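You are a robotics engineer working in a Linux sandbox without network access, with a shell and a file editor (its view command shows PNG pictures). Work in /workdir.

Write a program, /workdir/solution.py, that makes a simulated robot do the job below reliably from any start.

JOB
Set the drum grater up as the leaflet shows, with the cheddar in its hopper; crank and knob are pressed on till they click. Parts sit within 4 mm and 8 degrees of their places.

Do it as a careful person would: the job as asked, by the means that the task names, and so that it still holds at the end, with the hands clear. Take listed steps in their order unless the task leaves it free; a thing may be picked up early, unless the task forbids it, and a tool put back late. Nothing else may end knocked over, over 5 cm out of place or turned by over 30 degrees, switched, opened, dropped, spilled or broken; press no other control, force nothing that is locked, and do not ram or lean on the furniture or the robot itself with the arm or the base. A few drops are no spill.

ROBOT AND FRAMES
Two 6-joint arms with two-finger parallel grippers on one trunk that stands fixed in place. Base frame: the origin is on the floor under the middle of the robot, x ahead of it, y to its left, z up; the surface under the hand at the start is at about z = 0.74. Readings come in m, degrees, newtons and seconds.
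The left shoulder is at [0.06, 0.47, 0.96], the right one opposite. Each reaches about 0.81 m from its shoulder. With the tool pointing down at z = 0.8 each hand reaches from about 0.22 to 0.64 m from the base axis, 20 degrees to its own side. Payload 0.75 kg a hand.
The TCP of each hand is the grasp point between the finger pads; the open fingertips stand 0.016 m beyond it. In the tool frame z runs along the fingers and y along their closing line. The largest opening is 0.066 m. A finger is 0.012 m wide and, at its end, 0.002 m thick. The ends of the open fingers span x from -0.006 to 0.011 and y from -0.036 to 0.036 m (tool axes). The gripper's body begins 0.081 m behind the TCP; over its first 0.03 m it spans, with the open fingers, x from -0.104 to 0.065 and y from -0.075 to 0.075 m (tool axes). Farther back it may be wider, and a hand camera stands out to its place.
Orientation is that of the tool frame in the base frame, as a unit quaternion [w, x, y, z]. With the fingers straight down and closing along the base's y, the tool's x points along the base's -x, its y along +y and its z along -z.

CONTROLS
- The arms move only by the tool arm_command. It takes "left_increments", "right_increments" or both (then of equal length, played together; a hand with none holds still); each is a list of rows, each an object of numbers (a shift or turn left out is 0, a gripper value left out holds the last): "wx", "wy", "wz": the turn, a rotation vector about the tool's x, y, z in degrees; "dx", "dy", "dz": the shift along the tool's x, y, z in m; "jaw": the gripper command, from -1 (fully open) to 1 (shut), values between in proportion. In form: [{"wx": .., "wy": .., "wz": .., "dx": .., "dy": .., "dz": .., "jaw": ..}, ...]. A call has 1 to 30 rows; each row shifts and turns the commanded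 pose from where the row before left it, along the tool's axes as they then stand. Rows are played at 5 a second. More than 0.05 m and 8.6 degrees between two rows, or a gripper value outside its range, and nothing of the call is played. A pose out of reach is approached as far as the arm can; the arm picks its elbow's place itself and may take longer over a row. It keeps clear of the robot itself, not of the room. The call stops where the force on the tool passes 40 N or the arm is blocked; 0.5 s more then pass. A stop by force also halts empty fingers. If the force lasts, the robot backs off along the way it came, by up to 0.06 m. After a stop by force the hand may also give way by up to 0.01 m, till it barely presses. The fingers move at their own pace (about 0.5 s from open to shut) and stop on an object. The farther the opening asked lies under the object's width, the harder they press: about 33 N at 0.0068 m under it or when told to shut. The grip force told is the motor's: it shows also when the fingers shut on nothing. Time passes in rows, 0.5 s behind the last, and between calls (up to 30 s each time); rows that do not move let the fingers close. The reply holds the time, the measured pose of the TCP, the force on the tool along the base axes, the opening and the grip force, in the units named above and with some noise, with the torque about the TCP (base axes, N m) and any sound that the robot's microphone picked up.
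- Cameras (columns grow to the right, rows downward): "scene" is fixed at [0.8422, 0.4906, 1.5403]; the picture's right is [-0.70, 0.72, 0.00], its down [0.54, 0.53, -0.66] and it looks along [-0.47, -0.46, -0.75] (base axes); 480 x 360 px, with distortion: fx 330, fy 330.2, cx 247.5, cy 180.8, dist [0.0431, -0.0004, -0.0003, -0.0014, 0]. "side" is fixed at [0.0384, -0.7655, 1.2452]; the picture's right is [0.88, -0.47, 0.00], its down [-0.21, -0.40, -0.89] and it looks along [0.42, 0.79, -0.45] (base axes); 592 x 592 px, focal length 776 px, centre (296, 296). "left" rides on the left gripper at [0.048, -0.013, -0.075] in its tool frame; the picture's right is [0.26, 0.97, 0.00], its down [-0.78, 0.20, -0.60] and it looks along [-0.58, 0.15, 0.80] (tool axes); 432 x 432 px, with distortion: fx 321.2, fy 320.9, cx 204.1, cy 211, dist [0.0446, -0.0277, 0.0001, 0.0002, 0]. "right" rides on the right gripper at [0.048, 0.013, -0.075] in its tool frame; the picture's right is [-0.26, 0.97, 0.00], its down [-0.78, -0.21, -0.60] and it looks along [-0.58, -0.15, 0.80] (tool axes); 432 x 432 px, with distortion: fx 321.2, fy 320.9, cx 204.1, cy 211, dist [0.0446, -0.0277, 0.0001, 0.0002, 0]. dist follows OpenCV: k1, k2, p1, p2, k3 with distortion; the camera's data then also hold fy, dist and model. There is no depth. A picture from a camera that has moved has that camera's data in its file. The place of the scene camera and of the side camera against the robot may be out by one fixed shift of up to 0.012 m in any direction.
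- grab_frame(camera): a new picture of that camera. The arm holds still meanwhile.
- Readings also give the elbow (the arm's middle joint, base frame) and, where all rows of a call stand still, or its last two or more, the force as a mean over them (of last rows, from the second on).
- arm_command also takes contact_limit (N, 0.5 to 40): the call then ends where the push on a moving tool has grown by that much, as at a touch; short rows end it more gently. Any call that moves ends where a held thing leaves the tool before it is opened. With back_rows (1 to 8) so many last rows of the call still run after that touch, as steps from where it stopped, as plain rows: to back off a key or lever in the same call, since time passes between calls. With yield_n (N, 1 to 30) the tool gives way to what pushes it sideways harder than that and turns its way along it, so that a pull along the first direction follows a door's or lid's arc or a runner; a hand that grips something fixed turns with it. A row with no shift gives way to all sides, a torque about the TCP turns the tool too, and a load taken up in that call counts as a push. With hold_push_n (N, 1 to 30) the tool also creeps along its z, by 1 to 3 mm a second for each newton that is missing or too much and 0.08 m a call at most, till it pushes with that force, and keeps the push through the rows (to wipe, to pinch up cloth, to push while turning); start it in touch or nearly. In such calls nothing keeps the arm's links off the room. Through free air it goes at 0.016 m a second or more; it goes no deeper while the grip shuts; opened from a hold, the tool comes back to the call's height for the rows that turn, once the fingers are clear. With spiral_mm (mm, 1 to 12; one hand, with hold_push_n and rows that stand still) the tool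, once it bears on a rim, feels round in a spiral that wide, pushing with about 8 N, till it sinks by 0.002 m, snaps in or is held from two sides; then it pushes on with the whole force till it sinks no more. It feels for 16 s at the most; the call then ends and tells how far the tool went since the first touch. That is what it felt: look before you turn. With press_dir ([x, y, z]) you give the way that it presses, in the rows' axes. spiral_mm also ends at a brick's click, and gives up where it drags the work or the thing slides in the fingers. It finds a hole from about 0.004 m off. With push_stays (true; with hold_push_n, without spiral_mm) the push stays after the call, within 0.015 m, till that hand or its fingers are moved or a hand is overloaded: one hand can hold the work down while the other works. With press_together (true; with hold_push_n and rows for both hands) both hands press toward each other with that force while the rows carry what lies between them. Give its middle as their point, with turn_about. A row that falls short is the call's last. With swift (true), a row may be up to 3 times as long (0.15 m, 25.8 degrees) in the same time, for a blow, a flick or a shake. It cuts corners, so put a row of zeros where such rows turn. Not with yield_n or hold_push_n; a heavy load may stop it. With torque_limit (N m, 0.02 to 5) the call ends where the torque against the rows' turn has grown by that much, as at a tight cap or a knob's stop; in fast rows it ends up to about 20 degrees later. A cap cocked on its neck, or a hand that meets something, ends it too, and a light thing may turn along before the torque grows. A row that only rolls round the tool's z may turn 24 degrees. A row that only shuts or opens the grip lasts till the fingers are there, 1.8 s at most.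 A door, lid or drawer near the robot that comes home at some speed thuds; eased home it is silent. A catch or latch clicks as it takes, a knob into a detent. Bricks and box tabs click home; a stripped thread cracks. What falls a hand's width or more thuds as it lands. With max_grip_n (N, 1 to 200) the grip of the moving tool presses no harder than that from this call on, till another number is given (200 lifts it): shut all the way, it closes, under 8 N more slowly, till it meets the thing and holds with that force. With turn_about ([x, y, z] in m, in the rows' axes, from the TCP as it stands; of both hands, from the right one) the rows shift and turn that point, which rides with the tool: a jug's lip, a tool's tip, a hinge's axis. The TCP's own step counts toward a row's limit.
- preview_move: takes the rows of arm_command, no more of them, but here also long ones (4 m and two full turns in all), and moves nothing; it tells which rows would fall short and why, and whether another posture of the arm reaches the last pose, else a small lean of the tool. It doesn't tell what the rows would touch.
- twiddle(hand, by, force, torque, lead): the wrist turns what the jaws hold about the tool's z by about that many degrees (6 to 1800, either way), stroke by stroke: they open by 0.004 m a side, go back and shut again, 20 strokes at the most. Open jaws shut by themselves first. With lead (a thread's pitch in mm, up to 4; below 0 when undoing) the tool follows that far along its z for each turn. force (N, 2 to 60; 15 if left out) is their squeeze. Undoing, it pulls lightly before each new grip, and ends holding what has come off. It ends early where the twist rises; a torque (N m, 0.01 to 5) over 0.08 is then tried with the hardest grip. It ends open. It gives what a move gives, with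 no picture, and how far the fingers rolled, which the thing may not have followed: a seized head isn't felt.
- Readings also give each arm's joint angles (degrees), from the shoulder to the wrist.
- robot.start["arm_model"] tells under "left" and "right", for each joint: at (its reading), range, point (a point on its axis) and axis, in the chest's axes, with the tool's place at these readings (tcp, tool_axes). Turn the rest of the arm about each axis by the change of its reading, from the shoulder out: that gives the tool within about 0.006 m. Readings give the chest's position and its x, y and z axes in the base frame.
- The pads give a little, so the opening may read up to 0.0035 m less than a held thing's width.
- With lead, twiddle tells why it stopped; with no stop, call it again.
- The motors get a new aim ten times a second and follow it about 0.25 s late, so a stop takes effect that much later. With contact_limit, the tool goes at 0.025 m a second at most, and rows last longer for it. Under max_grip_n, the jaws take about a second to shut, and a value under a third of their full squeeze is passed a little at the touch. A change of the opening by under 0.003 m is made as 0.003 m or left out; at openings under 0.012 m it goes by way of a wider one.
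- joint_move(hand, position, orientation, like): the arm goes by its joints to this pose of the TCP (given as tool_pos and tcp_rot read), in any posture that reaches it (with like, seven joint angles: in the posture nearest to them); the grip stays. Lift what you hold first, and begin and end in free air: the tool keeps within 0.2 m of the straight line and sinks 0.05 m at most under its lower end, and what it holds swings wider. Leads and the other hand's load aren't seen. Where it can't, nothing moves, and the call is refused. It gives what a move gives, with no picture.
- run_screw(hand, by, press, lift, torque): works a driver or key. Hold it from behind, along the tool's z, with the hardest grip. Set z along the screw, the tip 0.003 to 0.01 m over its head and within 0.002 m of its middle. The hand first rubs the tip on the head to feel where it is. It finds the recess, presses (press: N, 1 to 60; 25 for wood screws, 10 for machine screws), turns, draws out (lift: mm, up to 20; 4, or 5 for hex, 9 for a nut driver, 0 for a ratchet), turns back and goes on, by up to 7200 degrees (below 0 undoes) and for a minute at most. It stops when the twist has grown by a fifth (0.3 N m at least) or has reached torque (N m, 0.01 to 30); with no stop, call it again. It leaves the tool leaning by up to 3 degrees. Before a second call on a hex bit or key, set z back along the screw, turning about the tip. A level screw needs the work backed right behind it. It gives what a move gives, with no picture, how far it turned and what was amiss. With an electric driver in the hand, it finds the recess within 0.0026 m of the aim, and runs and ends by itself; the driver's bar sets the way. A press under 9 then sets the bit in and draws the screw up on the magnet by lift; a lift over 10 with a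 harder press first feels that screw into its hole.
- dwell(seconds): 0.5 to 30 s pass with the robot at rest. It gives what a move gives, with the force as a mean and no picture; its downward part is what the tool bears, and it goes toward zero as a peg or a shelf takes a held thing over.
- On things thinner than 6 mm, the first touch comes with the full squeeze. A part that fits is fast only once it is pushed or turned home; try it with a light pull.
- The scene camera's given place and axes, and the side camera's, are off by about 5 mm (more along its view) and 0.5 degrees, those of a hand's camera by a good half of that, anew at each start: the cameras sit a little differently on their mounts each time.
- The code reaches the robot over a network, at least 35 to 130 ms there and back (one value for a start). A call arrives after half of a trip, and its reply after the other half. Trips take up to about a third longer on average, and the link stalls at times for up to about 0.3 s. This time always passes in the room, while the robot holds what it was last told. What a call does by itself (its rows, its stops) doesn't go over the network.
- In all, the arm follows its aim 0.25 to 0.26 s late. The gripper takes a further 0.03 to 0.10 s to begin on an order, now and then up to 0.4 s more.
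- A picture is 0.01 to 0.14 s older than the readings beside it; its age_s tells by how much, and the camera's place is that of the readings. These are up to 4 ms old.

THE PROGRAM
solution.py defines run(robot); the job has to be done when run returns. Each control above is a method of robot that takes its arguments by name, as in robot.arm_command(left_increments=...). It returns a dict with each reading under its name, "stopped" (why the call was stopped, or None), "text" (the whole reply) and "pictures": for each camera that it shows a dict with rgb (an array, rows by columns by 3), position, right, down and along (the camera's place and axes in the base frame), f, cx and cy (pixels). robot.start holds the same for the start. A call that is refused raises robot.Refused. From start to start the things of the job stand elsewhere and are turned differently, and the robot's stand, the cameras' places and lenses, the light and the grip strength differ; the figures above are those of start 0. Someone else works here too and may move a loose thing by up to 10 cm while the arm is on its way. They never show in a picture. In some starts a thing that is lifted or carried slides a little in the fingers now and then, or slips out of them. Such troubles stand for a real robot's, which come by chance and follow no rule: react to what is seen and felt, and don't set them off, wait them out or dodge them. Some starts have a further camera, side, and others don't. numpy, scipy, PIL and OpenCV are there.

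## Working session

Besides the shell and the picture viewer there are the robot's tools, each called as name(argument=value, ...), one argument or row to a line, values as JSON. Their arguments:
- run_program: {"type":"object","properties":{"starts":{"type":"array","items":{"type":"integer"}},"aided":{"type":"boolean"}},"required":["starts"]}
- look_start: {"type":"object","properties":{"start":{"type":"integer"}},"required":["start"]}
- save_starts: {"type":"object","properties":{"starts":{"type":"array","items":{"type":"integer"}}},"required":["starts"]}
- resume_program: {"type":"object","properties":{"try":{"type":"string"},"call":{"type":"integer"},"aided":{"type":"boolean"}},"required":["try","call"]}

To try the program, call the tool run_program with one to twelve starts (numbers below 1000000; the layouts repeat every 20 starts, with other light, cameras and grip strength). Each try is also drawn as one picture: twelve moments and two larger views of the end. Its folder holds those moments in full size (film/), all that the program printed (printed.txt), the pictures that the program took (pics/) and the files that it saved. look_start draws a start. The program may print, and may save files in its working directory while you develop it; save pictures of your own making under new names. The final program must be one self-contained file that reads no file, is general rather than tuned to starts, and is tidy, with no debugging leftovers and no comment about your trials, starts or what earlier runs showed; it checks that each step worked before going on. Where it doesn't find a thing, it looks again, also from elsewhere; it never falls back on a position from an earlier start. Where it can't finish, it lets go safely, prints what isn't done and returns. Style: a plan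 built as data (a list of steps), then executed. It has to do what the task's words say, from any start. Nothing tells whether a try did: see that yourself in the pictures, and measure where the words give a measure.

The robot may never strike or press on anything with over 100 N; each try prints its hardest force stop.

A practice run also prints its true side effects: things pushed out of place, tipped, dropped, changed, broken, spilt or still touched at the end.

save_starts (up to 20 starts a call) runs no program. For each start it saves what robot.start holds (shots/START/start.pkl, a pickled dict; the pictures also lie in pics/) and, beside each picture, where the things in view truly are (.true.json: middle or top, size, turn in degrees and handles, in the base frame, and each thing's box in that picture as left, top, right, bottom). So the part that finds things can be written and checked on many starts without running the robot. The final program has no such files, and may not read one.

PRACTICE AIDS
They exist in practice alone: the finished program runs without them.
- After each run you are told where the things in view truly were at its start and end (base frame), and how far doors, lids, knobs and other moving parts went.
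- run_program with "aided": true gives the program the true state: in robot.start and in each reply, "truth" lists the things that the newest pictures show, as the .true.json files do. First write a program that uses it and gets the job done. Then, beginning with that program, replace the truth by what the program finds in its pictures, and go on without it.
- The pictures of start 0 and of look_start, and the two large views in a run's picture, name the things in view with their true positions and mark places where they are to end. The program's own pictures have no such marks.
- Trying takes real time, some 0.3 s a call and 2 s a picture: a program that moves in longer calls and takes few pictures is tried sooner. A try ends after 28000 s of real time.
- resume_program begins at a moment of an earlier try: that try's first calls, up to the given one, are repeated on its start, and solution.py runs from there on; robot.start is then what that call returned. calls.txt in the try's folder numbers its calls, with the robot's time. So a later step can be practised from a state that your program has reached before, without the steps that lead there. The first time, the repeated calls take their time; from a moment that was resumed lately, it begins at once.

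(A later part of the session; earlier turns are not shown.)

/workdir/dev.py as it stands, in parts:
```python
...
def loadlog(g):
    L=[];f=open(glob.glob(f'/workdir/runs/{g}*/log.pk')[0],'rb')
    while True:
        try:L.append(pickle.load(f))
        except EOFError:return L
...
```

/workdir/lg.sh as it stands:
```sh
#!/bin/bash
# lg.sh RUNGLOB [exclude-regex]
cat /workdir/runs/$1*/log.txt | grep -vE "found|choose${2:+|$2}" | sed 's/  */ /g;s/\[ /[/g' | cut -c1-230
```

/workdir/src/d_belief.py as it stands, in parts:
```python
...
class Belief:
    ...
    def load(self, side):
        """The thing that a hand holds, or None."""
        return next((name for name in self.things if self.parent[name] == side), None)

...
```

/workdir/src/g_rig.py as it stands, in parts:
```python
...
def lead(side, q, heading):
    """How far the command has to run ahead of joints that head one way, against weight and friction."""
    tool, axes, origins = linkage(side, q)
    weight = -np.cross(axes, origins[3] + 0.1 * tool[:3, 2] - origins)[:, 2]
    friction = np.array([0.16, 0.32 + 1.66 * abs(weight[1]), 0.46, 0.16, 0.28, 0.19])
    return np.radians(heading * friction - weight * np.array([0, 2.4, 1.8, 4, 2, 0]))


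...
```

```bash
cd /workdir && cat src/m_fit.py src/y_dev.py src/z_main.py; cat dev.py
```

```text
# ---------------------------------------------------------------- fitting the parts

def seat_pose(belief, name):
    return belief.pose(SEATS[name].on) @ SEATS[name].pose


def take(rig, name):
    """Gets a part into a hand so that it can go onto its seat, turning it on the table if need be; returns its place."""
    belief, seat = rig.belief, SEATS[name]
    for _ in range(5):
        goal = seat_pose(belief, name) @ shift(*seat.out * seat.left)
        lift = goal[:3, :3] @ seat.out * (seat.depth - seat.left + HOVER)
        if not belief.carrier(name):
            locate(rig, name)
            pick(rig, name, plan_move(belief, name, [goal], lift))
        move = plan_move(belief, name, [goal], lift, rig.grasps[belief.carrier(name)])
        if move.final:
            return seat.pose @ inv(goal) @ move.end
        set_down(rig, name, move.end)
    raise Trouble(f'the {name} does not come to lie right')


def before_seat(belief, name, place, distance):
    """A part's pose at some distance before it first touches its seat."""
    seat = SEATS[name]
    return belief.pose(seat.on) @ place @ shift(*seat.out * (seat.depth + distance))


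def watch(rig, name, sides):
    """Looks at a held part and at the grater; both have to be about where they were."""
    belief, seat = rig.belief, SEATS[name]
    held = belief.value[name]
    shaken(belief, seat.on)
    seen = check_hold(rig, name, sides)
    if rig.doubtful & set(belief.lineage(seat.on)):
        raise Trouble('the grater is no longer as it was')
    if not seen:
        rig.doubtful.add(name)
    if not seen or np.any(np.array(offset(name, held, belief.value[name])) > (6 * MM, 10)):
        raise Trouble(f'the {name} has shifted in the fingers')


def line_up(rig, name, place):
    """Holds a part just before its seat, watched by both cameras."""
    belief, side = rig.belief, rig.belief.carrier(name)
    travel(rig, side, belief.joints_for(side, tool_for(belief, name, before_seat(belief, name, place, HOVER))))
    points = apply(before_seat(belief, name, place, HOVER / 3), SEATS[name].nose + np.c_[circle(0.02, 6), np.zeros(6)])
    _, q = viewpoint(belief, OTHER[side], points, 0.16, [belief.pose((side, 'mount'))[:3, 3]], rise=30, without=[name])
    if q is not None:
        travel(rig, OTHER[side], q, OPEN)
    sides = [side] if q is None else list(SIDES)
    watch(rig, name, sides)
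    rig.slide(side, tool_for(belief, name, before_seat(belief, name, place, 5 * MM)), 0.04)
    return sides


def given_way(rig, name, sides):
    """How far the cameras see a part of the loosely stacked grater pushed from where it stood."""
    trial, views = rig.belief.copy(), [rig.look(side) for side in sides]
    trial.loosen('post', spread(1, 4), trial.pose('post'))
    shaken(trial, name, 1)
    refine(trial, views, trial.lineage(name), (12, 8, 5, 3, 1.5))
    dev_views(trial, views, 'given')  #DEV
    say('   given way', delta(trial.pose(name), rig.belief.pose(name)) / spread(1, 1))  #DEV
    return apart(trial.pose(name), rig.belief.pose(name))[0]


def try_seat(rig, name, place, sides):
    """Aims a held part at its seat, dips it in and leads it on as far as it goes freely; tells whether it got there."""
    belief, seat, side = rig.belief, SEATS[name], rig.belief.carrier(name)

    def short_of(left, beyond):
        goal = before_seat(belief, name, place, left - seat.depth)
        advance(rig, name, goal, goal[:3, :3] @ seat.out, beyond)
        short = (inv(belief.pose(seat.on) @ place) @ belief.pose(name))[:3, 3] @ seat.out - left
        return short + (max(given_way(rig, seat.on, sides) - 2 * MM, 0) if name == 'knob' else 0)

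    watch(rig, name, sides)
    start, dip = before_seat(belief, name, place, 4 * MM), min(seat.depth, 7 * MM)
    rig.steer(side, tool_for(belief, name, start), start @ shift(*seat.nose), spread((0.8, 0.8, 2), 1.5))
    return (short_of(seat.depth - dip, 2 * MM) < dip - 2.5 * MM
            and any(short_of(seat.left, beyond) < 1.5 * MM for beyond in (2 * MM, 5 * MM, 9 * MM)))


def insert(rig, name, place, sides):
    """Tries a held part at its seat till it goes in; after each miss it is drawn straight out again."""
    belief, side = rig.belief, rig.belief.carrier(name)
    for _ in range(6):
        home = False
        try:
            home = try_seat(rig, name, place, sides)
        finally:
            if not home and belief.load(side) == name and name not in rig.clicked:
                rig.slide(side, tool_for(belief, name, before_seat(belief, name, place, 5 * MM)), 0.04)
        if home or name in rig.clicked:
            return
    rig.doubtful.add(name)
    raise Trouble(f'the {name} does not go in')


def confirm(rig, name, sides=()):
    """Sees that a part lies in its seat, looking closer if need be; one that does not is taken as loose again."""
    belief, seat = rig.belief, SEATS[name]

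    def rest():
        return moved(seat_pose(belief, name), -Z * DRUM_SAG * (name == 'drum'))

    def in_place():
        distance, angle = offset(name, belief.pose(name), rest())
        say('FIT', name, round(distance / MM, 1), round(angle, 1))  #DEV
        return distance < 3.8 * MM and angle < 7.5

    shaken(belief, seat.on)
    if not (sides and not observe(rig, sides, [name]) and in_place() or examine(rig, name) and in_place()):
        if name not in belief.parent.values() and name not in rig.clicked:
            belief.hang(name, None)
        raise Trouble(f'the {name} is not seen in its seat')
    belief.relabel(name, min(twins(name, 1), key=lambda twin: apart(belief.value[name] @ twin, seat.pose)[1]))
    belief.tie(name, rest(), rest() @ shift(*SHAPES[name].middle), seat.play, seat.on)


def fit(rig, name):
    """Fits a part that its own weight keeps in its seat."""
    place = take(rig, name)
    dev_save(rig, name)  #DEV
    sides = line_up(rig, name, place)
    insert(rig, name, place, sides)
    release(rig, name, SEATS[name].on)
    rig.belief.value[name] = place
    confirm(rig, name, sides)


def pressed_on(rig, name):
    return name in rig.clicked and seated(rig.belief, name)


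def press_together(rig, name):
    """Pushes a held part and its held seat toward each other, ever harder, till they click; each hand keeps its place."""
    belief, side = rig.belief, rig.belief.carrier(name)
    out = belief.pose(name)[:3, :3] @ SEATS[name].out
    places = {hand: belief.pose(hand) @ shift(*TIP) for hand in SIDES}
    for _ in range(11):
        tips, orders = {hand: belief.pose(hand) @ shift(*TIP) for hand in SIDES}, {}
        misses = {hand: delta(places[hand], tips[hand]) for hand in SIDES}
        say('   press', _, *(m / spread(1, 1) for m in misses.values()), delta(inv(seat_pose(belief, name)) @ belief.pose(name), np.eye(4)) / spread(1, 1), *(a.force for a in rig.arms.values()))  #DEV
        if name in rig.clicked:
            break
        misses[side][:3] += out * (out @ (misses[OTHER[side]] - misses[side])[:3])
        for hand, arm in rig.arms.items():
            J = jacobian(hand, arm.q, tips[hand][:3, 3])
            step = 0.7 * np.linalg.solve(J, misses[hand]) + J[:3].T @ out * (-3 if hand == side else 3) / STIFFNESS
            orders[hand] = [arm.told + step / 2, arm.told + step]
        rig.send(orders)
    rig.relax(*SIDES)


def fit_crank(rig, name):
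    """The other hand holds the drum by its flange while the crank is pressed on."""
    belief = rig.belief
    place = take(rig, name)
    dev_save(rig, name)  #DEV
    watch(rig, name, line_up(rig, name, place))
    options = [grasp._replace(tool=twin @ grasp.tool) for grasp in grasps('drum') for twin in twins('drum') if grasp.seats]
    backer, grasp = handiest(belief, 'drum', options, [OTHER[belief.carrier(name)]])
    seize(rig, backer, 'drum', grasp)
    belief.hang('barrel', backer)
    belief.loosen('barrel', spread(1, 1.5))
    rig.pressing = name
    try:
        insert(rig, name, place, SIDES)
        press_together(rig, name)
    finally:
        if name in rig.clicked:
            release(rig, name, 'drum')
            belief.add(name, place, SEATS[name].play, 'drum')
        release(rig, 'barrel', 'post')
        shaken(belief, 'drum', 1)
        observe(rig, SIDES)
    if name not in rig.clicked:
        rig.slide(OTHER[backer], tool_for(belief, name, before_seat(belief, name, place, HOVER)), 0.04)
        raise Trouble(f'the {name} has not clicked')


def fit_knob(rig, name):
    """The knob is slid onto its pin; then the fingers close over knob and crank, which loads nothing else."""
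    belief, rig.pressing = rig.belief, name
    if not seated(belief, name):
        place = take(rig, name)
        dev_save(rig, name)  #DEV
        sides = line_up(rig, name, place)
        insert(rig, name, place, sides)
        release(rig, name, 'crank')
        shaken(belief, 'crank', 1)
        if observe(rig, sides, [name]) and not examine(rig, name):
            belief.hang(name, None)
            raise Trouble(f'the {name} has not stayed on its pin')
        say('KNOB', delta(belief.value[name], place) / spread(1, 1))  #DEV
        dev_save(rig, name)  #DEV
    width = max(belief.value[name][2, 3], 0.012) + 0.033
    options = [Grasp(tool, width, 0, True) for tool in tools_round(Pinch((31, 0, width / 2 / MM), Z, width / MM), step=3)]
    side, grasp = handiest(belief, 'crank', options, ['right'], [name, 'left'])
    reach(rig, side, 'crank', grasp)
    rig.grip(side, 0)
    say('VISE', rig.clicked, rig.arms[side].gap, width, DEV['grip'][side])  #DEV
    gap = rig.arms[side].gap
    back_off(rig, side, width)
    if gap < 0.036:
        belief.hang(name, None)
    if name not in rig.clicked:
        raise Trouble(f'the {name} has not clicked')
    belief.add(name, SEATS[name].pose, SEATS[name].play, 'crank')
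    shaken(belief, 'drum', 1)
    observe(rig, SIDES)


VERB=[True];PRIOR=[None]
def say(*a):
    if VERB[0]==2:
        with open('log.txt','a') as f: print(' '.join(map(str,a)).replace('np.float64','').replace('np.int32','').replace('np.int64',''),file=f)
    elif VERB[0]: print(*a)
def overlay(b,v,sc=1.5,names=None):
    im=cv2.resize((255*np.clip(v.rgb[:,:,::-1]/210.,0,1)**.8).astype(np.uint8),None,fx=sc,fy=sc,interpolation=cv2.INTER_CUBIC)
    for t in traces_in(b,v,b.things+[v.side] if names is None else names,1):
        for x,y in (t.uv+0.5)*sc-0.5: cv2.circle(im,(int(x*16),int(y*16)),8,(0,255,0),-1,cv2.LINE_AA,4)
    return im[::-1,::-1].copy()
def align(b,TR):
    ns=[n for n in b.things if n in TR and n not in('leaflet',) and b.carrier(n) is None]
    A=np.array([middle(n,b.pose(n))[:2] for n in ns]);B=np.array([TR[n]['centre'][:2] for n in ns])
    x=least_squares(lambda x:np.r_[((A-[.4,0])@hinge(2,x[2])[:2,:2].T+[.4,0]+x[:2]-B).ravel(),x[2]*0.01],np.r_[np.median(B-A,0),0],loss='cauchy',f_scale=.001).x
    return shift(x[0],x[1],0)@about(np.array([.4,0,0]),hinge(2,x[2]))
import pickle,time
np.set_printoptions(suppress=True,linewidth=200,precision=2)
NM={'grater base':'base','grater post':'post','grater barrel':'barrel','grating drum':'drum','grater hopper':'hopper','cheddar block':'cheddar','grater pusher':'pusher','small blue bowl':'bowl','grater crank':'crank','grater knob':'knob','grater leaflet':'leaflet'}
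def tname(t): return NM.get(t['name']) or ('left board' if t['size'][2]>0.015 else 'right board')
T0=time.time();DEV=dict(calls=0,truth={},t=0)
def dev_log(*a):
    with open('log.pk','ab') as f: pickle.dump(a,f)
def dev_sent(rig,orders,last,reply,options):
    DEV['t']=reply['time_s'];DEV['grip']={h:reply[h+'_grasp_force'] for h in SIDES}
    if last:
        for h in orders: a=rig.arms[h];dev_log('sent',DEV['calls'],h,orders[h],a.told,None,a.q,options,{k:v for k,v in reply.items() if k not in('pictures','truth')})
    extra=[l for l in reply['text'].split('\n') if l and not l.startswith(('left_','right_','left joints','right joints','time_s','chest','truth','stops so far'))]
    extra=[l for l in extra if not l.lower().startswith(('played','all rows'))]
    if reply['stopped'] or extra: say('  !!',DEV['calls'],reply['stopped'],' / '.join(extra)[:400])
def dev_look(rig,side,q): dev_log('look',DEV['calls'],side,q,rig.arms[side].q)
class Spy:
    def __init__(s,r): s.r=r;s.start=r.start;s.Refused=r.Refused
    def __getattr__(s,k):
        def f(**kw):
            o=getattr(s.r,k)(**kw);DEV['calls']+=1
            if k=='grab_frame' and o.get('truth'): DEV['truth'].update({tname(t):t for t in o['truth']})
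            return o
        return f
def dev_views(b,views,tag,names=None):
    n=f"{DEV['calls']:03d}_{tag.replace(' ','')}";cv2.imwrite(n+'.jpg',np.hstack([overlay(b,v,1.5,names) for v in views]))
    pickle.dump(({**b.__dict__,'prior':PRIOR[0] and PRIOR[0].__dict__,'W':DEV.get('W')},[dict(side=v.side,rgb=v.rgb,f=v.focal[0],fy=v.focal[1],cx=v.centre[0],cy=v.centre[1],dist=v.lens,gain=v.gain,st={h:tuple(x) for h,x in v.stances.items()}) for v in views],DEV['truth']),open(n+'.pk','wb'))
def dev_err(b,names):
    TR=DEV['truth']
    if not TR: return ''
    W=DEV.get('W',np.eye(4))
    return ' '.join(f"{n}{((middle(n,W@b.pose(n))-TR[n]['centre'])*1000).round(1)} tilt {np.degrees(np.arccos(np.clip(b.pose(n)[2,2],-1,1))):.1f}/{TR[n]['tilt']}" for n in names if n in TR and n in b)
import copyreg
for c_ in (Stance,Grasp): copyreg.pickle(c_,lambda s:(tuple,(tuple(s),)))
def dev_save(rig,tag):
    pickle.dump((DEV,tag,rig.belief.__dict__,{h:a.__dict__ for h,a in rig.arms.items()},{k:v for k,v in rig.__dict__.items() if k not in('robot','belief','arms','views')}),open(f"state_{DEV['calls']:03d}.pk",'wb'));say('== state',tag,'call',DEV['calls'],'t',DEV['t'],'cpu',round(time.process_time()),'wall',round(time.time()-T0))
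def dev_load(rig):
    import os
    rig.robot=Spy(rig.robot);VERB[0]=2;cv2.setNumThreads(1)
    if rig.robot.start['time_s']<1: return 0
    d,tag,b,a,r=pickle.load(open(open('/workdir/resume.txt').read().strip(),'rb'));DEV.update(d);rig.belief.__dict__.update(b);rig.__dict__.update(r)
    rig.belief.stances={h:Stance(*s) for h,s in b['stances'].items()}
    rig.grasps={h:Grasp(*g) for h,g in rig.grasps.items()}
    for h in a: rig.arms[h].__dict__.update(a[h])
    return tag
# ---------------------------------------------------------------- the plan

Step = namedtuple('Step', 'words part do done')


def in_seat(rig, name):
    return seated(rig.belief, name)


PLAN = [
    Step('stand the base as the leaflet shows it', 'base', place_base, base_placed),
    Step('set the bowl in the ring of the base', 'bowl', fit, in_seat),
    Step('stand the post in the socket', 'post', fit, in_seat),
    Step('set the barrel on the post', 'barrel', fit, in_seat),
    Step('slide the drum into the barrel', 'drum', fit, in_seat),
    Step('press the crank onto the shaft till it clicks', 'crank', fit_crank, pressed_on),
    Step('press the knob onto the pin till it clicks', 'knob', fit_knob, pressed_on),
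    Step('set the hopper in the barrel', 'hopper', fit, in_seat),
    Step('put the cheddar into the hopper', 'cheddar', fit, in_seat),
    Step('set the pusher on the cheddar', 'pusher', fit, in_seat),
]
ATTEMPTS = 6


def recover(rig):
    """Takes the push out of the arms, notes what has fallen, and draws empty hands back."""
    belief = rig.belief
    rig.relax(*SIDES)
    for side, arm in rig.arms.items():
        if not belief.load(side) or has_slipped(rig, side):
            if Room(belief, side).margin_at(arm.q, arm.gap) < 0.012:
                rig.slide(side, belief.pose(side) @ shift(0, 0, -BACK_OFF))


def attempt(rig, action, *details):
    """Tries something; if it does not work out, says why and gets the robot clear."""
    try:
        action(rig, *details)
    except (Trouble, rig.robot.Refused) as trouble:
        print(f'Trouble: {trouble}')
        say('TROUBLE', DEV['calls'], trouble)  #DEV
        if action is not recover:
            attempt(rig, recover)


def clear_doubt(rig, name):
    """Looks after a thing that was not seen where it should be."""
    say('doubt', name)  #DEV
    if rig.belief.carrier(name):
        put_aside(rig, name)
    else:
        (find_slab if name in SLABS else confirm if seated(rig.belief, name) else locate)(rig, name)


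def withdraw(rig, side):
    """Sets down what a hand still holds, and takes it clear of the table."""
    if rig.belief.load(side):
        put_aside(rig, rig.belief.load(side))
    travel(rig, side, HOME, OPEN)


def run(robot):
    rig, tries = Rig(robot), []
    if not dev_load(rig):
        survey(rig)
    while (step := next((step for step in PLAN if not step.done(rig, step.part)), None)) and tries.count(step) < ATTEMPTS:
        dev_save(rig, step.part)  #DEV
        for name in sorted(rig.doubtful):
            attempt(rig, clear_doubt, name)
        if all(earlier.done(rig, earlier.part) for earlier in PLAN[:PLAN.index(step)]):
            attempt(rig, step.do, step.part)
        tries.append(step)
    dev_save(rig, 'end')  #DEV
    for side in (*SIDES, *SIDES):
        attempt(rig, withdraw, side)
    undone = [step.words for step in PLAN if not step.done(rig, step.part)]
    print('Not done: ' + '; '.join(undone) if undone else 'The grater is set up.')
import glob,pickle,time,sys,os
os.environ['OPENBLAS_NUM_THREADS']='1'
for f in sorted(glob.glob('/workdir/src/*.py')): exec(compile(open(f).read(),f,'exec'))
cv2.setNumThreads(1)
np.set_printoptions(suppress=True,linewidth=200,precision=2)
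NM={'grater base':'base','grater post':'post','grater barrel':'barrel','grating drum':'drum','grater hopper':'hopper','cheddar block':'cheddar','grater pusher':'pusher','small blue bowl':'bowl','grater crank':'crank','grater knob':'knob','grater leaflet':'leaflet'}
def tname(t): return NM.get(t['name']) or ('left board' if t['size'][2]>0.015 else 'right board')
def loadsv(s):
    b=Belief();V=[];home={h:inverse(h,pose(rot(1,180),(0.28,-SIDES[h]*0.5,1.05))) for h in SIDES}
    for h in SIDES: b.add((h,-1),np.eye(4),spread(.35,.1));b.stances[h]=Stance(home[h],0.066,(h,-1))
    for h in SIDES:
        for i in range(5):
            p=pickle.load(open(f'/workdir/sv/{s}/s{h[0]}{i}.pkl','rb'))['pic']
            C=frame(p['position'],p['along'],p['down']);b.add((h,i),np.eye(4),spread(.35,.1))
            v=View(h,p,{**b.stances,h:Stance(inverse(h,C@inv(MOUNT[h])),0.066,(h,i))});v.balance(C);V.append(v)
    return b,V,{tname(t):t for t in pickle.load(open(f'/workdir/sv/{s}/start.pk','rb'))['truth']}

def loadlog(g):
    L=[];f=open(glob.glob(f'/workdir/runs/{g}*/log.pk')[0],'rb')
    while True:
        try:L.append(pickle.load(f))
        except EOFError:return L
def loadpk(f):
    d,vs,TR=pickle.load(open(f,'rb'));b=Belief();b.__dict__.update(d);b.stances={h:Stance(*s) for h,s in b.stances.items()};V=[]
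    for p in vs:
        v=View(p['side'],p,{h:Stance(*s) for h,s in p['st'].items()});v.balance(b.pose(v.camera,v.stances),p['gain']);V.append(v)
    return b,V,TR

def loadstate(f):
    d,tag,bd,a,r=pickle.load(open(glob.glob(f)[0],'rb'));b=Belief();b.__dict__.update(bd);b.stances={h:Stance(*s) for h,s in b.stances.items()};DEV.update(d);return b
```

```bash
cd /workdir && ./lg.sh 024_start9 'bearings|track|steer' | sed -n '/state crank/,$p' | head -120; ls runs/024_start9 | head -150 | tr '\n' ' '
```

```text
== state crank call 166 t 372.6 cpu 103 wall 463
 examine 170 crank True crank[-0.4 0.3 0.2] tilt 90.1/90
plan crank [(0), (74), (94), (1)] right [(1.52), (1.53), (1.76), (1.5), (1.81), (1.97)] tool [0.01 0.17 -0.98] [0. 0.17 -0.98] 0.008
 observe 173 ['right'] lost [] drum[0.5 -0.8 0.9] tilt 89.3/90 crank[-0.4 0.3 0.2] tilt 89.7/90
 gripped crank 0.0065 0.008 33.1
 observe 178 ['right'] lost [] drum[0.5 -0.8 0.9] tilt 89.3/90 crank[0.2 0.5 0.3] tilt 89.9/90
plan crank [(0), (74), (94), (1)] right [(0.0), (1.51), (1.76), (1.5), (1.81), (1.97)] tool [0.01 0.17 -0.99] [0. 0.17 -0.98] 0.0065
 observe 180 ['right'] lost [] drum[0.5 -0.8 0.9] tilt 89.3/90 crank[-0.6 -1.2 0.3] tilt 90.1/90
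 advance crank 0.002 [-0.02 -0.21 -0.07 0.19 0.22 0.13] [-5.7 0.8 9.3]
 examine 189 crank True crank[-0.8 -1.5 -0. ] tilt 90.3/90
plan crank [(0), (94), (1)] right [(1.76), (1.5), (1.81), (1.97)] tool [-0. 0.77 -0.64] [-0.56 0.32 -0.77] 0.008
 observe 192 ['right'] lost [] drum[0.5 -0.8 0.8] tilt 89.3/90 crank[-0.5 -1.4 0. ] tilt 90.1/90
 gripped crank 0.0065 0.008 32.7
 observe 198 ['right'] lost [] drum[0.5 -0.8 0.8] tilt 89.3/90 crank[-1. -1.1 0. ] tilt 90.3/91
plan crank [(0), (94), (1)] right [(0.0), (1.5), (1.81), (1.97)] tool [-0.01 0.77 -0.64] [-0.56 0.32 -0.76] 0.0065
 observe 200 ['right'] lost [] drum[0.5 -0.8 0.8] tilt 89.3/90 crank[-0.9 -2. -0.6] tilt 0.1/1
 advance crank 0.002 [-0.3 1.56 -0.58 0.22 0.19 0.21] [-11. 4.4 8.8]
 examine 209 crank True crank[0.2 -1.5 -0.2] tilt 0.0/0
plan crank [(0), (1)] right [(1.81), (1.97)] tool [-0.09 -0.15 -0.98] [0. 0.98 -0.19] 0.024
 observe 212 ['right'] lost [] drum[0.5 -0.8 0.8] tilt 89.3/90 crank[-0.1 -1.2 -0.3] tilt 0.0/0
 gripped crank 0.0224 0.024 33.4
 observe 217 ['right'] lost [] drum[0.5 -0.8 0.8] tilt 89.3/90 crank[-1.2 -0.6 1.8] tilt 3.3/0
plan crank [(0), (1)] right [(0.0), (2.14)] tool [-0.09 -0.15 -0.98] [-0.02 0.99 -0.13] 0.0224
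== state crank call 217 t 491.2 cpu 116 wall 577
 observe 221 ['left', 'right'] lost [] drum[0.9 0. 0.8] tilt 89.4/90 crank[0.4 0.2 0.8] tilt 94.4/95
 observe 224 ['left', 'right'] lost [] drum[0.8 -0.7 0.8] tilt 89.5/90 crank[0. 0.6 0.3] tilt 89.6/90
handiest drum ((1.1298650976553934), 'left') [-0.03 -0.35 -0.94]
 observe 226 ['left'] lost [] 
 gripped drum 0.0571 0.058 32.6
 observe 233 ['left', 'right'] lost [] drum[0.9 0. 0.1] tilt 90.1/90 crank[-0.3 -0.6 0.3] tilt 88.6/90
 advance crank 0.002 [0.37 7.04 2.72 0.84 -0.42 0.28] [-8.2 -12.2 6.7]
 observe 242 ['left', 'right'] lost [] drum[0.6 0. -0.3] tilt 90.5/91 crank[0.4 -0.7 0.9] tilt 89.7/92
 advance crank 0.002 [0.39 6.34 4.16 0.98 -0.07 -0.13] [-2.7 -12.4 -7. ]
 observe 247 ['left', 'right'] lost [] drum[0.7 0.1 -0.1] tilt 90.5/90 crank[-0.2 -0.9 0.9] tilt 90.5/93
 advance crank 0.002 [0.68 3.64 2.1 0.35 0. -0.11] [-0.3 -6.7 -8.5]
 advance crank 0.002 [0.11 4.38 4.96 0.45 -0.23 0.04] [-14.7 -17.9 10.6]
 advance crank 0.005 [-2.07 3.08 5.28 0.25 -0.35 0.21] [-16.5 -26.1 12.4]
 !! 252 stopped in row 5 (right hand): the force on the tool passed its limit at 40 N (the readings are from after the stop); the commanded pose is now the measured one stopped in row 5 (right hand): the force on the tool passed i
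TROUBLE 257 the arm is held up
== state crank call 258 t 563.0 cpu 126 wall 680
plan crank [(0), (1)] right [(0.0), (2.06)] tool [-0.04 0.99 -0.17] [-0.03 0.99 -0.15] 0.0224
== state crank call 258 t 563.0 cpu 126 wall 680
TROUBLE 261 the arm is held up
== state crank call 262 t 572.5 cpu 126 wall 688
plan crank [(0), (1)] right [(0.0), (2.08)] tool [-0.03 0.99 -0.15] [-0.03 0.99 -0.15] 0.0221
== state crank call 262 t 572.5 cpu 126 wall 688
TROUBLE 265 the arm is held up
== state crank call 266 t 578.4 cpu 126 wall 694
plan crank [(0), (1)] right [(0.0), (2.08)] tool [-0.03 0.99 -0.16] [-0.03 0.99 -0.15] 0.0221
== state crank call 266 t 578.4 cpu 126 wall 694
TROUBLE 269 the arm is held up
== state crank call 270 t 584.4 cpu 126 wall 699
plan crank [(0), (1)] right [(0.0), (2.08)] tool [-0.03 0.99 -0.15] [-0.03 0.99 -0.15] 0.0221
== state crank call 270 t 584.4 cpu 126 wall 700
TROUBLE 273 the arm is held up
== state crank call 274 t 590.4 cpu 126 wall 705
plan crank [(0), (1)] right [(0.0), (2.08)] tool [-0.03 0.99 -0.15] [-0.03 0.99 -0.15] 0.0221
== state crank call 274 t 590.4 cpu 127 wall 705
TROUBLE 277 the arm is held up
== state end call 278 t 596.2 cpu 127 wall 710
plan crank [(0), (115)] right [(0.0), (1.92)] tool [-0.03 0.99 -0.15] [-0.19 0. -0.98] 0.0221
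 observe 281 ['right'] lost [] drum[10. -3.9 -1.3] tilt 92.0/90 crank[-0.6 -0.5 2. ] tilt 0.0/3
 advance crank 0.002 [-1.5 -0.32 0.21 -0.14 0.29 0.04] [-7.5 2.5 7.8]
025_obs_base.jpg 025_obs_base.pk 045_base.jpg 045_base.pk 049_examine_bowl.jpg 049_examine_bowl.pk 052_obs_bowl.jpg 052_obs_bowl.pk 057_obs_bowl.jpg 057_obs_bowl.pk 062_obs_bowl.jpg 062_obs_bowl.pk 065_obs_bowl.jpg 065_obs_bowl.pk 073_obs_bowl.jpg 073_obs_bowl.pk 077_examine_post.jpg 077_examine_post.pk 079_obs_post.jpg 079_obs_post.pk 084_obs_post.jpg 084_obs_post.pk 089_obs_post.jpg 089_obs_post.pk 092_obs_post.jpg 092_obs_post.pk 099_obs_post.jpg 099_obs_post.pk 103_examine_barrel.jpg 103_examine_barrel.pk 114_examine_barrel.jpg 114_examine_barrel.pk 117_obs_barrel.jpg 117_obs_barrel.pk 123_obs_barrel.jpg 123_obs_barrel.pk 128_obs_barrel.jpg 128_obs_barrel.pk 131_obs_barrel.jpg 131_obs_barrel.pk 139_obs_barrel.jpg 139_obs_barrel.pk 143_examine_drum.jpg 143_examine_drum.pk 145_obs_drum.jpg 145_obs_drum.pk 150_obs_drum.jpg 150_obs_drum.pk 154_obs_drum.jpg 154_obs_drum.pk 157_obs_drum.jpg 157_obs_drum.pk 166_obs_drum.jpg 166_obs_drum.pk 170_examine_crank.jpg 170_examine_crank.pk 173_obs_crank.jpg 173_obs_crank.pk 178_obs_crank.jpg 178_obs_crank.pk 180_obs_crank.jpg 180_obs_crank.pk 189_examine_crank.jpg 189_examine_crank.pk 192_obs_crank.jpg 192_obs_crank.pk 198_obs_crank.jpg 198_obs_crank.pk 200_obs_crank.jpg 200_obs_crank.pk 209_examine_crank.jpg 209_examine_crank.pk 212_obs_crank.jpg 212_obs_crank.pk 217_obs_crank.jpg 217_obs_crank.pk 221_obs_crank.jpg 221_obs_crank.pk 224_obs_crank.jpg 224_obs_crank.pk 226_obs_.jpg 226_obs_.pk 233_obs_crank.jpg 233_obs_crank.pk 242_obs_crank.jpg 242_obs_crank.pk 247_obs_crank.jpg 247_obs_crank.pk 281_obs_crank.jpg 281_obs_crank.pk calls.txt film film.png log.pk log.txt pics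 printed.txt solution.py state_023.pk state_045.pk state_057.pk state_073.pk state_084.pk state_099.pk state_123.pk state_139.pk state_150.pk state_166.pk state_217.pk state_258.pk state_262.pk state_266.pk state_270.pk state_274.pk state_278.pk 
```

```bash
cd /workdir && ./lg.sh 024_start9 '' | sed -n '/state crank call 217/,/state crank call 258/p' | head -70; python3 -c "
import cv2,numpy as np
ims=[cv2.imread(f'runs/024_start9/{n}_obs_crank.jpg') for n in (233,247)]
cv2.imwrite('v/a.png',np.vstack(ims))"
```

```text
== state crank call 217 t 491.2 cpu 116 wall 577
 bearings left board:0.98/2 right board:0.88/9 drum:0.80/11 pusher:0.19/1 post:0.97/10 base:0.65/32 bowl:0.83/17 barrel:0.77/146 left:0.73/36 right:0.64/28
 track crank 0.60/88 rival 0.67 [0.55 0.58] [-0.67 3.77 1. 5.39 0.94 1.02] [0.49 0.98]
 observe 221 ['left', 'right'] lost [] drum[0.9 0. 0.8] tilt 89.4/90 crank[0.4 0.2 0.8] tilt 94.4/95
 bearings left board:0.91/8 right board:0.81/8 drum:0.82/15 pusher:0.43/5 post:0.98/10 base:0.65/32 bowl:0.80/23 barrel:0.80/162 left:0.71/36 right:0.68/28
 track crank 0.69/87 rival 0.69 [0.57 0.56] [-0.25 0.17 0.02 0.41 0.57 -0.04] [0.16 0.37]
 observe 224 ['left', 'right'] lost [] drum[0.8 -0.7 0.8] tilt 89.5/90 crank[0. 0.6 0.3] tilt 89.6/90
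handiest drum ((1.1298650976553934), 'left') [-0.03 -0.35 -0.94]
 bearings right board:0.89/20 cheddar:0.78/2 drum:0.62/64 pusher:0.83/1 knob:0.89/7 post:0.92/5 hopper:0.57/41 base:0.90/15 bowl:0.95/29 barrel:0.88/98 left:0.95/36
 observe 226 ['left'] lost [] 
 steer [0.45 -1.17 1.82 0.14 0.3 0. ]
 steer [0.13 1.51 0.37 0.76 -0.69 -0.25]
 steer [-0.58 0.5 0.27 1.06 -0.88 -0.14]
 gripped drum 0.0571 0.058 32.6
 bearings left board:0.89/8 right board:0.92/6 drum:0.60/89 knob:0.84/6 post:0.94/7 hopper:0.35/3 base:0.87/17 bowl:0.90/47 barrel:0.84/170 left:0.97/29 right:0.72/28
 track crank 0.67/56 rival 0.69 [0.48 0.48] [-0.17 -1.01 -0.28 -1.15 0.32 -0.05] [0.63 0.55]
 observe 233 ['left', 'right'] lost [] drum[0.9 0. 0.1] tilt 90.1/90 crank[-0.3 -0.6 0.3] tilt 88.6/90
 steer [-0.08 0.91 -1.57 -1.6 1.43 -0.65]
 steer [0.13 0.67 -1.41 -1.74 1.41 -0.19]
 steer [-0.27 -0.17 -1.42 -1.98 1.6 -0.26]
 steer [-0.23 -0.36 -1.28 -1.93 1.59 -0.47]
 steer [-0.05 -0.48 -1.19 -1.93 1.57 -0.49]
 advance crank 0.002 [0.37 7.04 2.72 0.84 -0.42 0.28] [-8.2 -12.2 6.7]
 bearings left board:0.91/6 right board:0.96/7 drum:0.64/97 knob:0.81/6 post:0.91/7 hopper:0.87/3 base:0.89/16 bowl:0.92/44 barrel:0.74/167 left:0.96/29 right:0.70/28
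 track crank 0.68/56 rival 0.66 [0.46 0.48] [-0.07 -0.55 -0.24 -0.71 0.12 -0.03] [1.14 4.14]
 observe 242 ['left', 'right'] lost [] drum[0.6 0. -0.3] tilt 90.5/91 crank[0.4 -0.7 0.9] tilt 89.7/92
 steer [-1.09 -9.08 3.54 0.49 0.88 -0.73]
 steer [-0.19 0.47 0.6 -0.32 -1.19 0.05]
 advance crank 0.002 [0.39 6.34 4.16 0.98 -0.07 -0.13] [-2.7 -12.4 -7. ]
 bearings left board:0.95/5 right board:0.95/6 drum:0.63/99 knob:0.81/7 post:0.89/7 hopper:0.67/2 base:0.89/16 bowl:0.91/43 barrel:0.75/164 left:0.97/29 right:0.69/28
 track crank 0.70/56 rival 0.71 [0.46 0.46] [-0.05 -0.27 -0.09 -0.2 0.1 -0.05] [0.59 0.9 ]
 observe 247 ['left', 'right'] lost [] drum[0.7 0.1 -0.1] tilt 90.5/90 crank[-0.2 -0.9 0.9] tilt 90.5/93
 steer [0.89 -6.62 2.86 0.49 0.02 -0.15]
 steer [-0.05 0.51 0.31 0.17 -1.09 0.05]
 advance crank 0.002 [0.68 3.64 2.1 0.35 0. -0.11] [-0.3 -6.7 -8.5]
 advance crank 0.002 [0.11 4.38 4.96 0.45 -0.23 0.04] [-14.7 -17.9 10.6]
 advance crank 0.005 [-2.07 3.08 5.28 0.25 -0.35 0.21] [-16.5 -26.1 12.4]
 !! 252 stopped in row 5 (right hand): the force on the tool passed its limit at 40 N (the readings are from after the stop); the commanded pose is now the measured one stopped in row 5 (right hand): the force on the tool passed i
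TROUBLE 257 the arm is held up
== state crank call 258 t 563.0 cpu 126 wall 680
```

View /workdir/v/a.png

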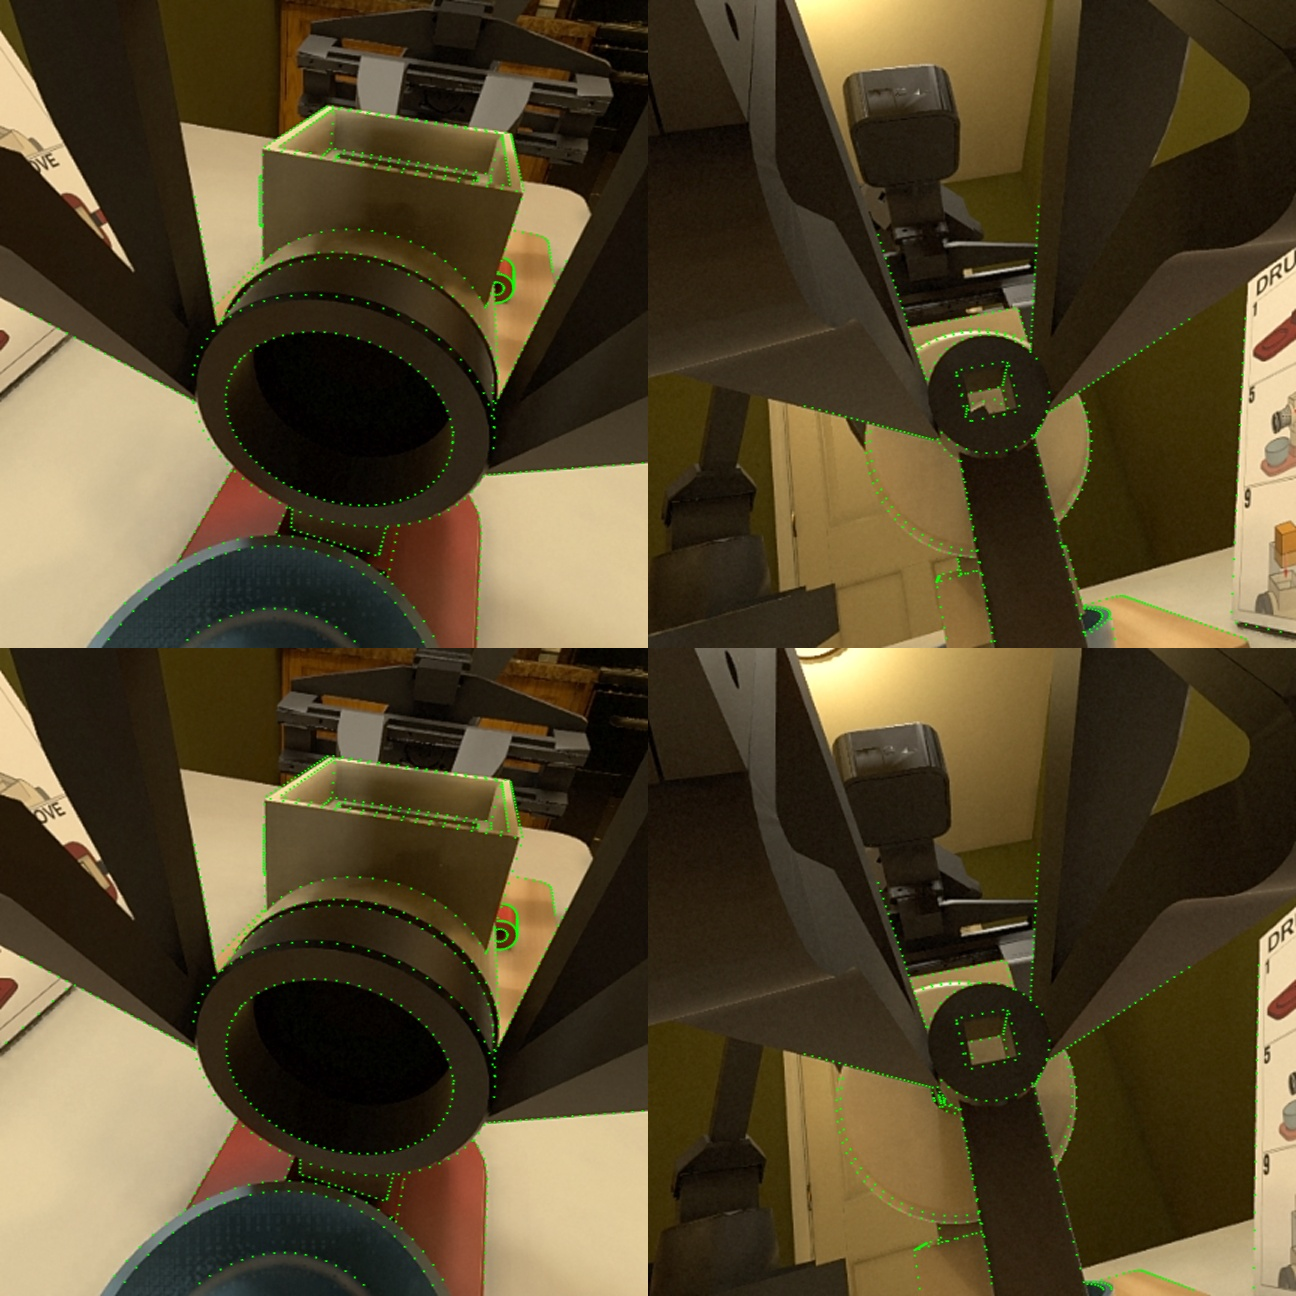

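```bash
cd /workdir && cat > t22.py <<'E'
from dev import *
L=loadlog(sys.argv[1]);a,b=int(sys.argv[2]),int(sys.argv[3])
for l in L:
    if l[0]=='sent' and a<=l[1]<=b and (len(sys.argv)<5 or l[2]==sys.argv[4]):
        h=l[2];print(l[1],h[0],len(l[3]),'q',np.degrees(l[6]).round(1),'told-q-lead',np.degrees(l[4]-l[6]-lead(h,l[6],0)).round(1),np.array(l[8][h+'_tool_pos'])*1000,l[8][h+'_wrist_force'],l[8][h+'_finger_gap'])
E
python3 t22.py 024_start9 218 262 right; python3 - <<'E'
import pickle
s=pickle.load(open('/workdir/sv/9/start.pk','rb'))
for k,v in s['arm_model']['right'].items(): print(k,v)
E
```

```text
218 r 28 q [  19.    35.3  120.5  102.7   73.8 -155.8] told-q-lead [ 0.5  0.2 -0.1  0.5  0.1 -0.2] [ 383.1 -160.6  863.6] [1.4, -0.6, -3.1] 0.0224
222 r 9 q [  22.1   32.3  121.   103.4   66.8 -153.2] told-q-lead [-0.  -0.  -0.4 -0.2  0.2  0.1] [ 380.9 -147.1  862.7] [-4.0, -1.9, -2.7] 0.0224
234 r 4 q [  22.1   32.2  120.7  103.4   66.8 -152.7] told-q-lead [-0.   0.   0.   0.2  0.  -0.3] [ 383.2 -146.4  865.1] [3.0, 0.3, -3.7] 0.0224
235 r 4 q [  22.1   32.1  120.7  103.6   66.5 -152.7] told-q-lead [-0.   0.1 -0.  -0.2  0.3 -0. ] [ 383.9 -146.4  864.6] [1.7, -1.2, -3.8] 0.0224
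236 r 4 q [  22.1   32.1  120.6  103.6   66.5 -152.9] told-q-lead [-0.  -0.   0.1 -0.  -0.  -0. ] [ 383.9 -146.3  864.6] [-4.3, -3.0, -0.8] 0.0224
237 r 4 q [  22.1   32.1  120.6  103.6   66.5 -152.9] told-q-lead [-0.   0.   0.  -0.   0.  -0.1] [ 384.1 -146.1  864.8] [-5.7, -3.3, 0.1] 0.0224
238 r 4 q [  22.6   32.1  120.5  103.8   66.2 -153. ] told-q-lead [-0.4  0.   0.1 -0.2  0.3  0.1] [ 383.  -143.5  864.6] [-3.6, -1.3, -0.3] 0.0224
239 r 6 q [  22.8   34.1  117.4  103.4   67.4 -151.6] told-q-lead [ 0.9  0.9 -0.1  0.   0.8  0. ] [ 391.3 -136.1  864.7] [-8.2, -12.2, 6.7] 0.0224
240 r 4 q [  21.9   35.2  116.4  102.2   68.9 -152.2] told-q-lead [-0.1 -0.2  0.7 -0.1  0.4  0.3] [ 394.1 -139.   863. ] [7.6, 2.0, -3.5] 0.0224
243 r 4 q [  22.    35.2  119.   104.7   71.  -154.5] told-q-lead [-0.1 -0.  -0.2 -0.3  0.   0.1] [ 384.6 -142.   863. ] [-0.1, -1.9, -1.7] 0.0224
244 r 6 q [  22.8   34.9  117.6  104.8   68.7 -152.7] told-q-lead [ 1.2 -1.1 -0.4  0.3 -0.2  0. ] [ 391.2 -135.9  863.8] [-2.7, -12.4, -7.0] 0.0224
245 r 7 q [  21.8   35.2  116.9  102.7   70.  -152.5] told-q-lead [-0.   0.2  0.  -0.   0.  -0.1] [ 391.7 -139.7  864.8] [1.1, 0.8, 0.2] 0.0224
248 r 4 q [  21.8   35.3  118.8  104.1   71.3 -154.5] told-q-lead [ 0.  -0.1 -0.1 -0.  -0.2  0.2] [ 384.2 -142.7  863.6] [-2.8, -0.7, -1.2] 0.0224
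249 r 6 q [  23.    35.1  117.7  104.8   69.2 -153.2] told-q-lead [ 0.9 -1.2 -0.3  0.6 -0.5  0. ] [ 388.  -134.1  863.5] [-0.3, -6.7, -8.5] 0.0224
250 r 6 q [  23.2   35.6  116.   104.2   68.9 -152.2] told-q-lead [ 1.3  1.1 -0.5  0.9 -0.4  0. ] [ 393.  -130.4  863.9] [-14.7, -17.9, 10.6] 0.0224
251 r 6 q [  23.4   36.1  114.4  103.6   68.9 -151.4] told-q-lead [ 1.6  1.6 -0.9  1.5 -0.4 -0. ] [ 396.9 -126.6  865.2] [-16.5, -26.1, 12.4] 0.0224
252 r 7 q [  23.5   36.8  113.   102.9   69.5 -150.5] told-q-lead [ 2.3  2.  -1.4  2.4 -1.1 -0.1] [ 399.5 -123.7  865.7] [3.6, -1.1, 0.5] 0.0224
253 r 7 q [  22.2   37.   114.1  102.5   70.4 -151.6] told-q-lead [-0.   0.4 -0.6 -0.4  0.3  0.3] [ 399.3 -133.3  862.4] [-4.2, -1.4, -1.1] 0.0224
258 r 3 q [  22.2   37.   113.9  102.5   70.4 -151.5] told-q-lead [-0.   0.   0.   0.   0.1 -0.1] [ 400.2 -132.8  863.3] [-4.2, -1.3, -3.2] 0.0224
259 r 4 q [  21.3   37.5  115.9  103.5   71.7 -153.5] told-q-lead [ 0.  -0.1  0.1 -0.1  0.1 -0.1] [ 395.8 -141.3  857.6] [3.2, 0.9, -4.0] 0.0221
262 r 3 q [  21.3   37.4  115.9  103.5   71.7 -153.8] told-q-lead [-0.  0. -0. -0. -0. -0.] [ 395.4 -141.1  858.2] [0.0, -0.1, -3.1] 0.0221
at [9.77, 1.42, 0.0, 104.23, -0.07, 74.87, 9.72]
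range [[-175.0, 175.0], [-104.0, 70.0], [0.0, 0.0], [2.0, 178.0], [-175.0, 175.0], [-105.0, 126.0], [-175.0, 175.0]]
point [[0.06, -0.47, -0.048], [0.06, -0.47, 0.0], [0.06, -0.47, 0.0], [0.126, -0.4586, 0.2984], [0.3158, -0.426, 0.2445], [0.4107, -0.4096, 0.2175], [0.4098, -0.4099, 0.1128]]
axis [[0.0, 0.0, 1.0], [-0.1697, 0.9855, 0.0], [0.0, 0.0, 0.0], [-0.1697, 0.9855, 0.0], [0.949, 0.1634, -0.2698], [-0.17, 0.9854, -0.0012], [-0.0087, -0.0027, -1.0]]
slides [False, False, False, False, False, False, False]
tcp [0.409, -0.4102, 0.0178]
tool_axes [[-1.0, -0.0005, 0.0079], [-0.0005, 1.0, -0.0027], [-0.0079, -0.0027, -1.0]]
```

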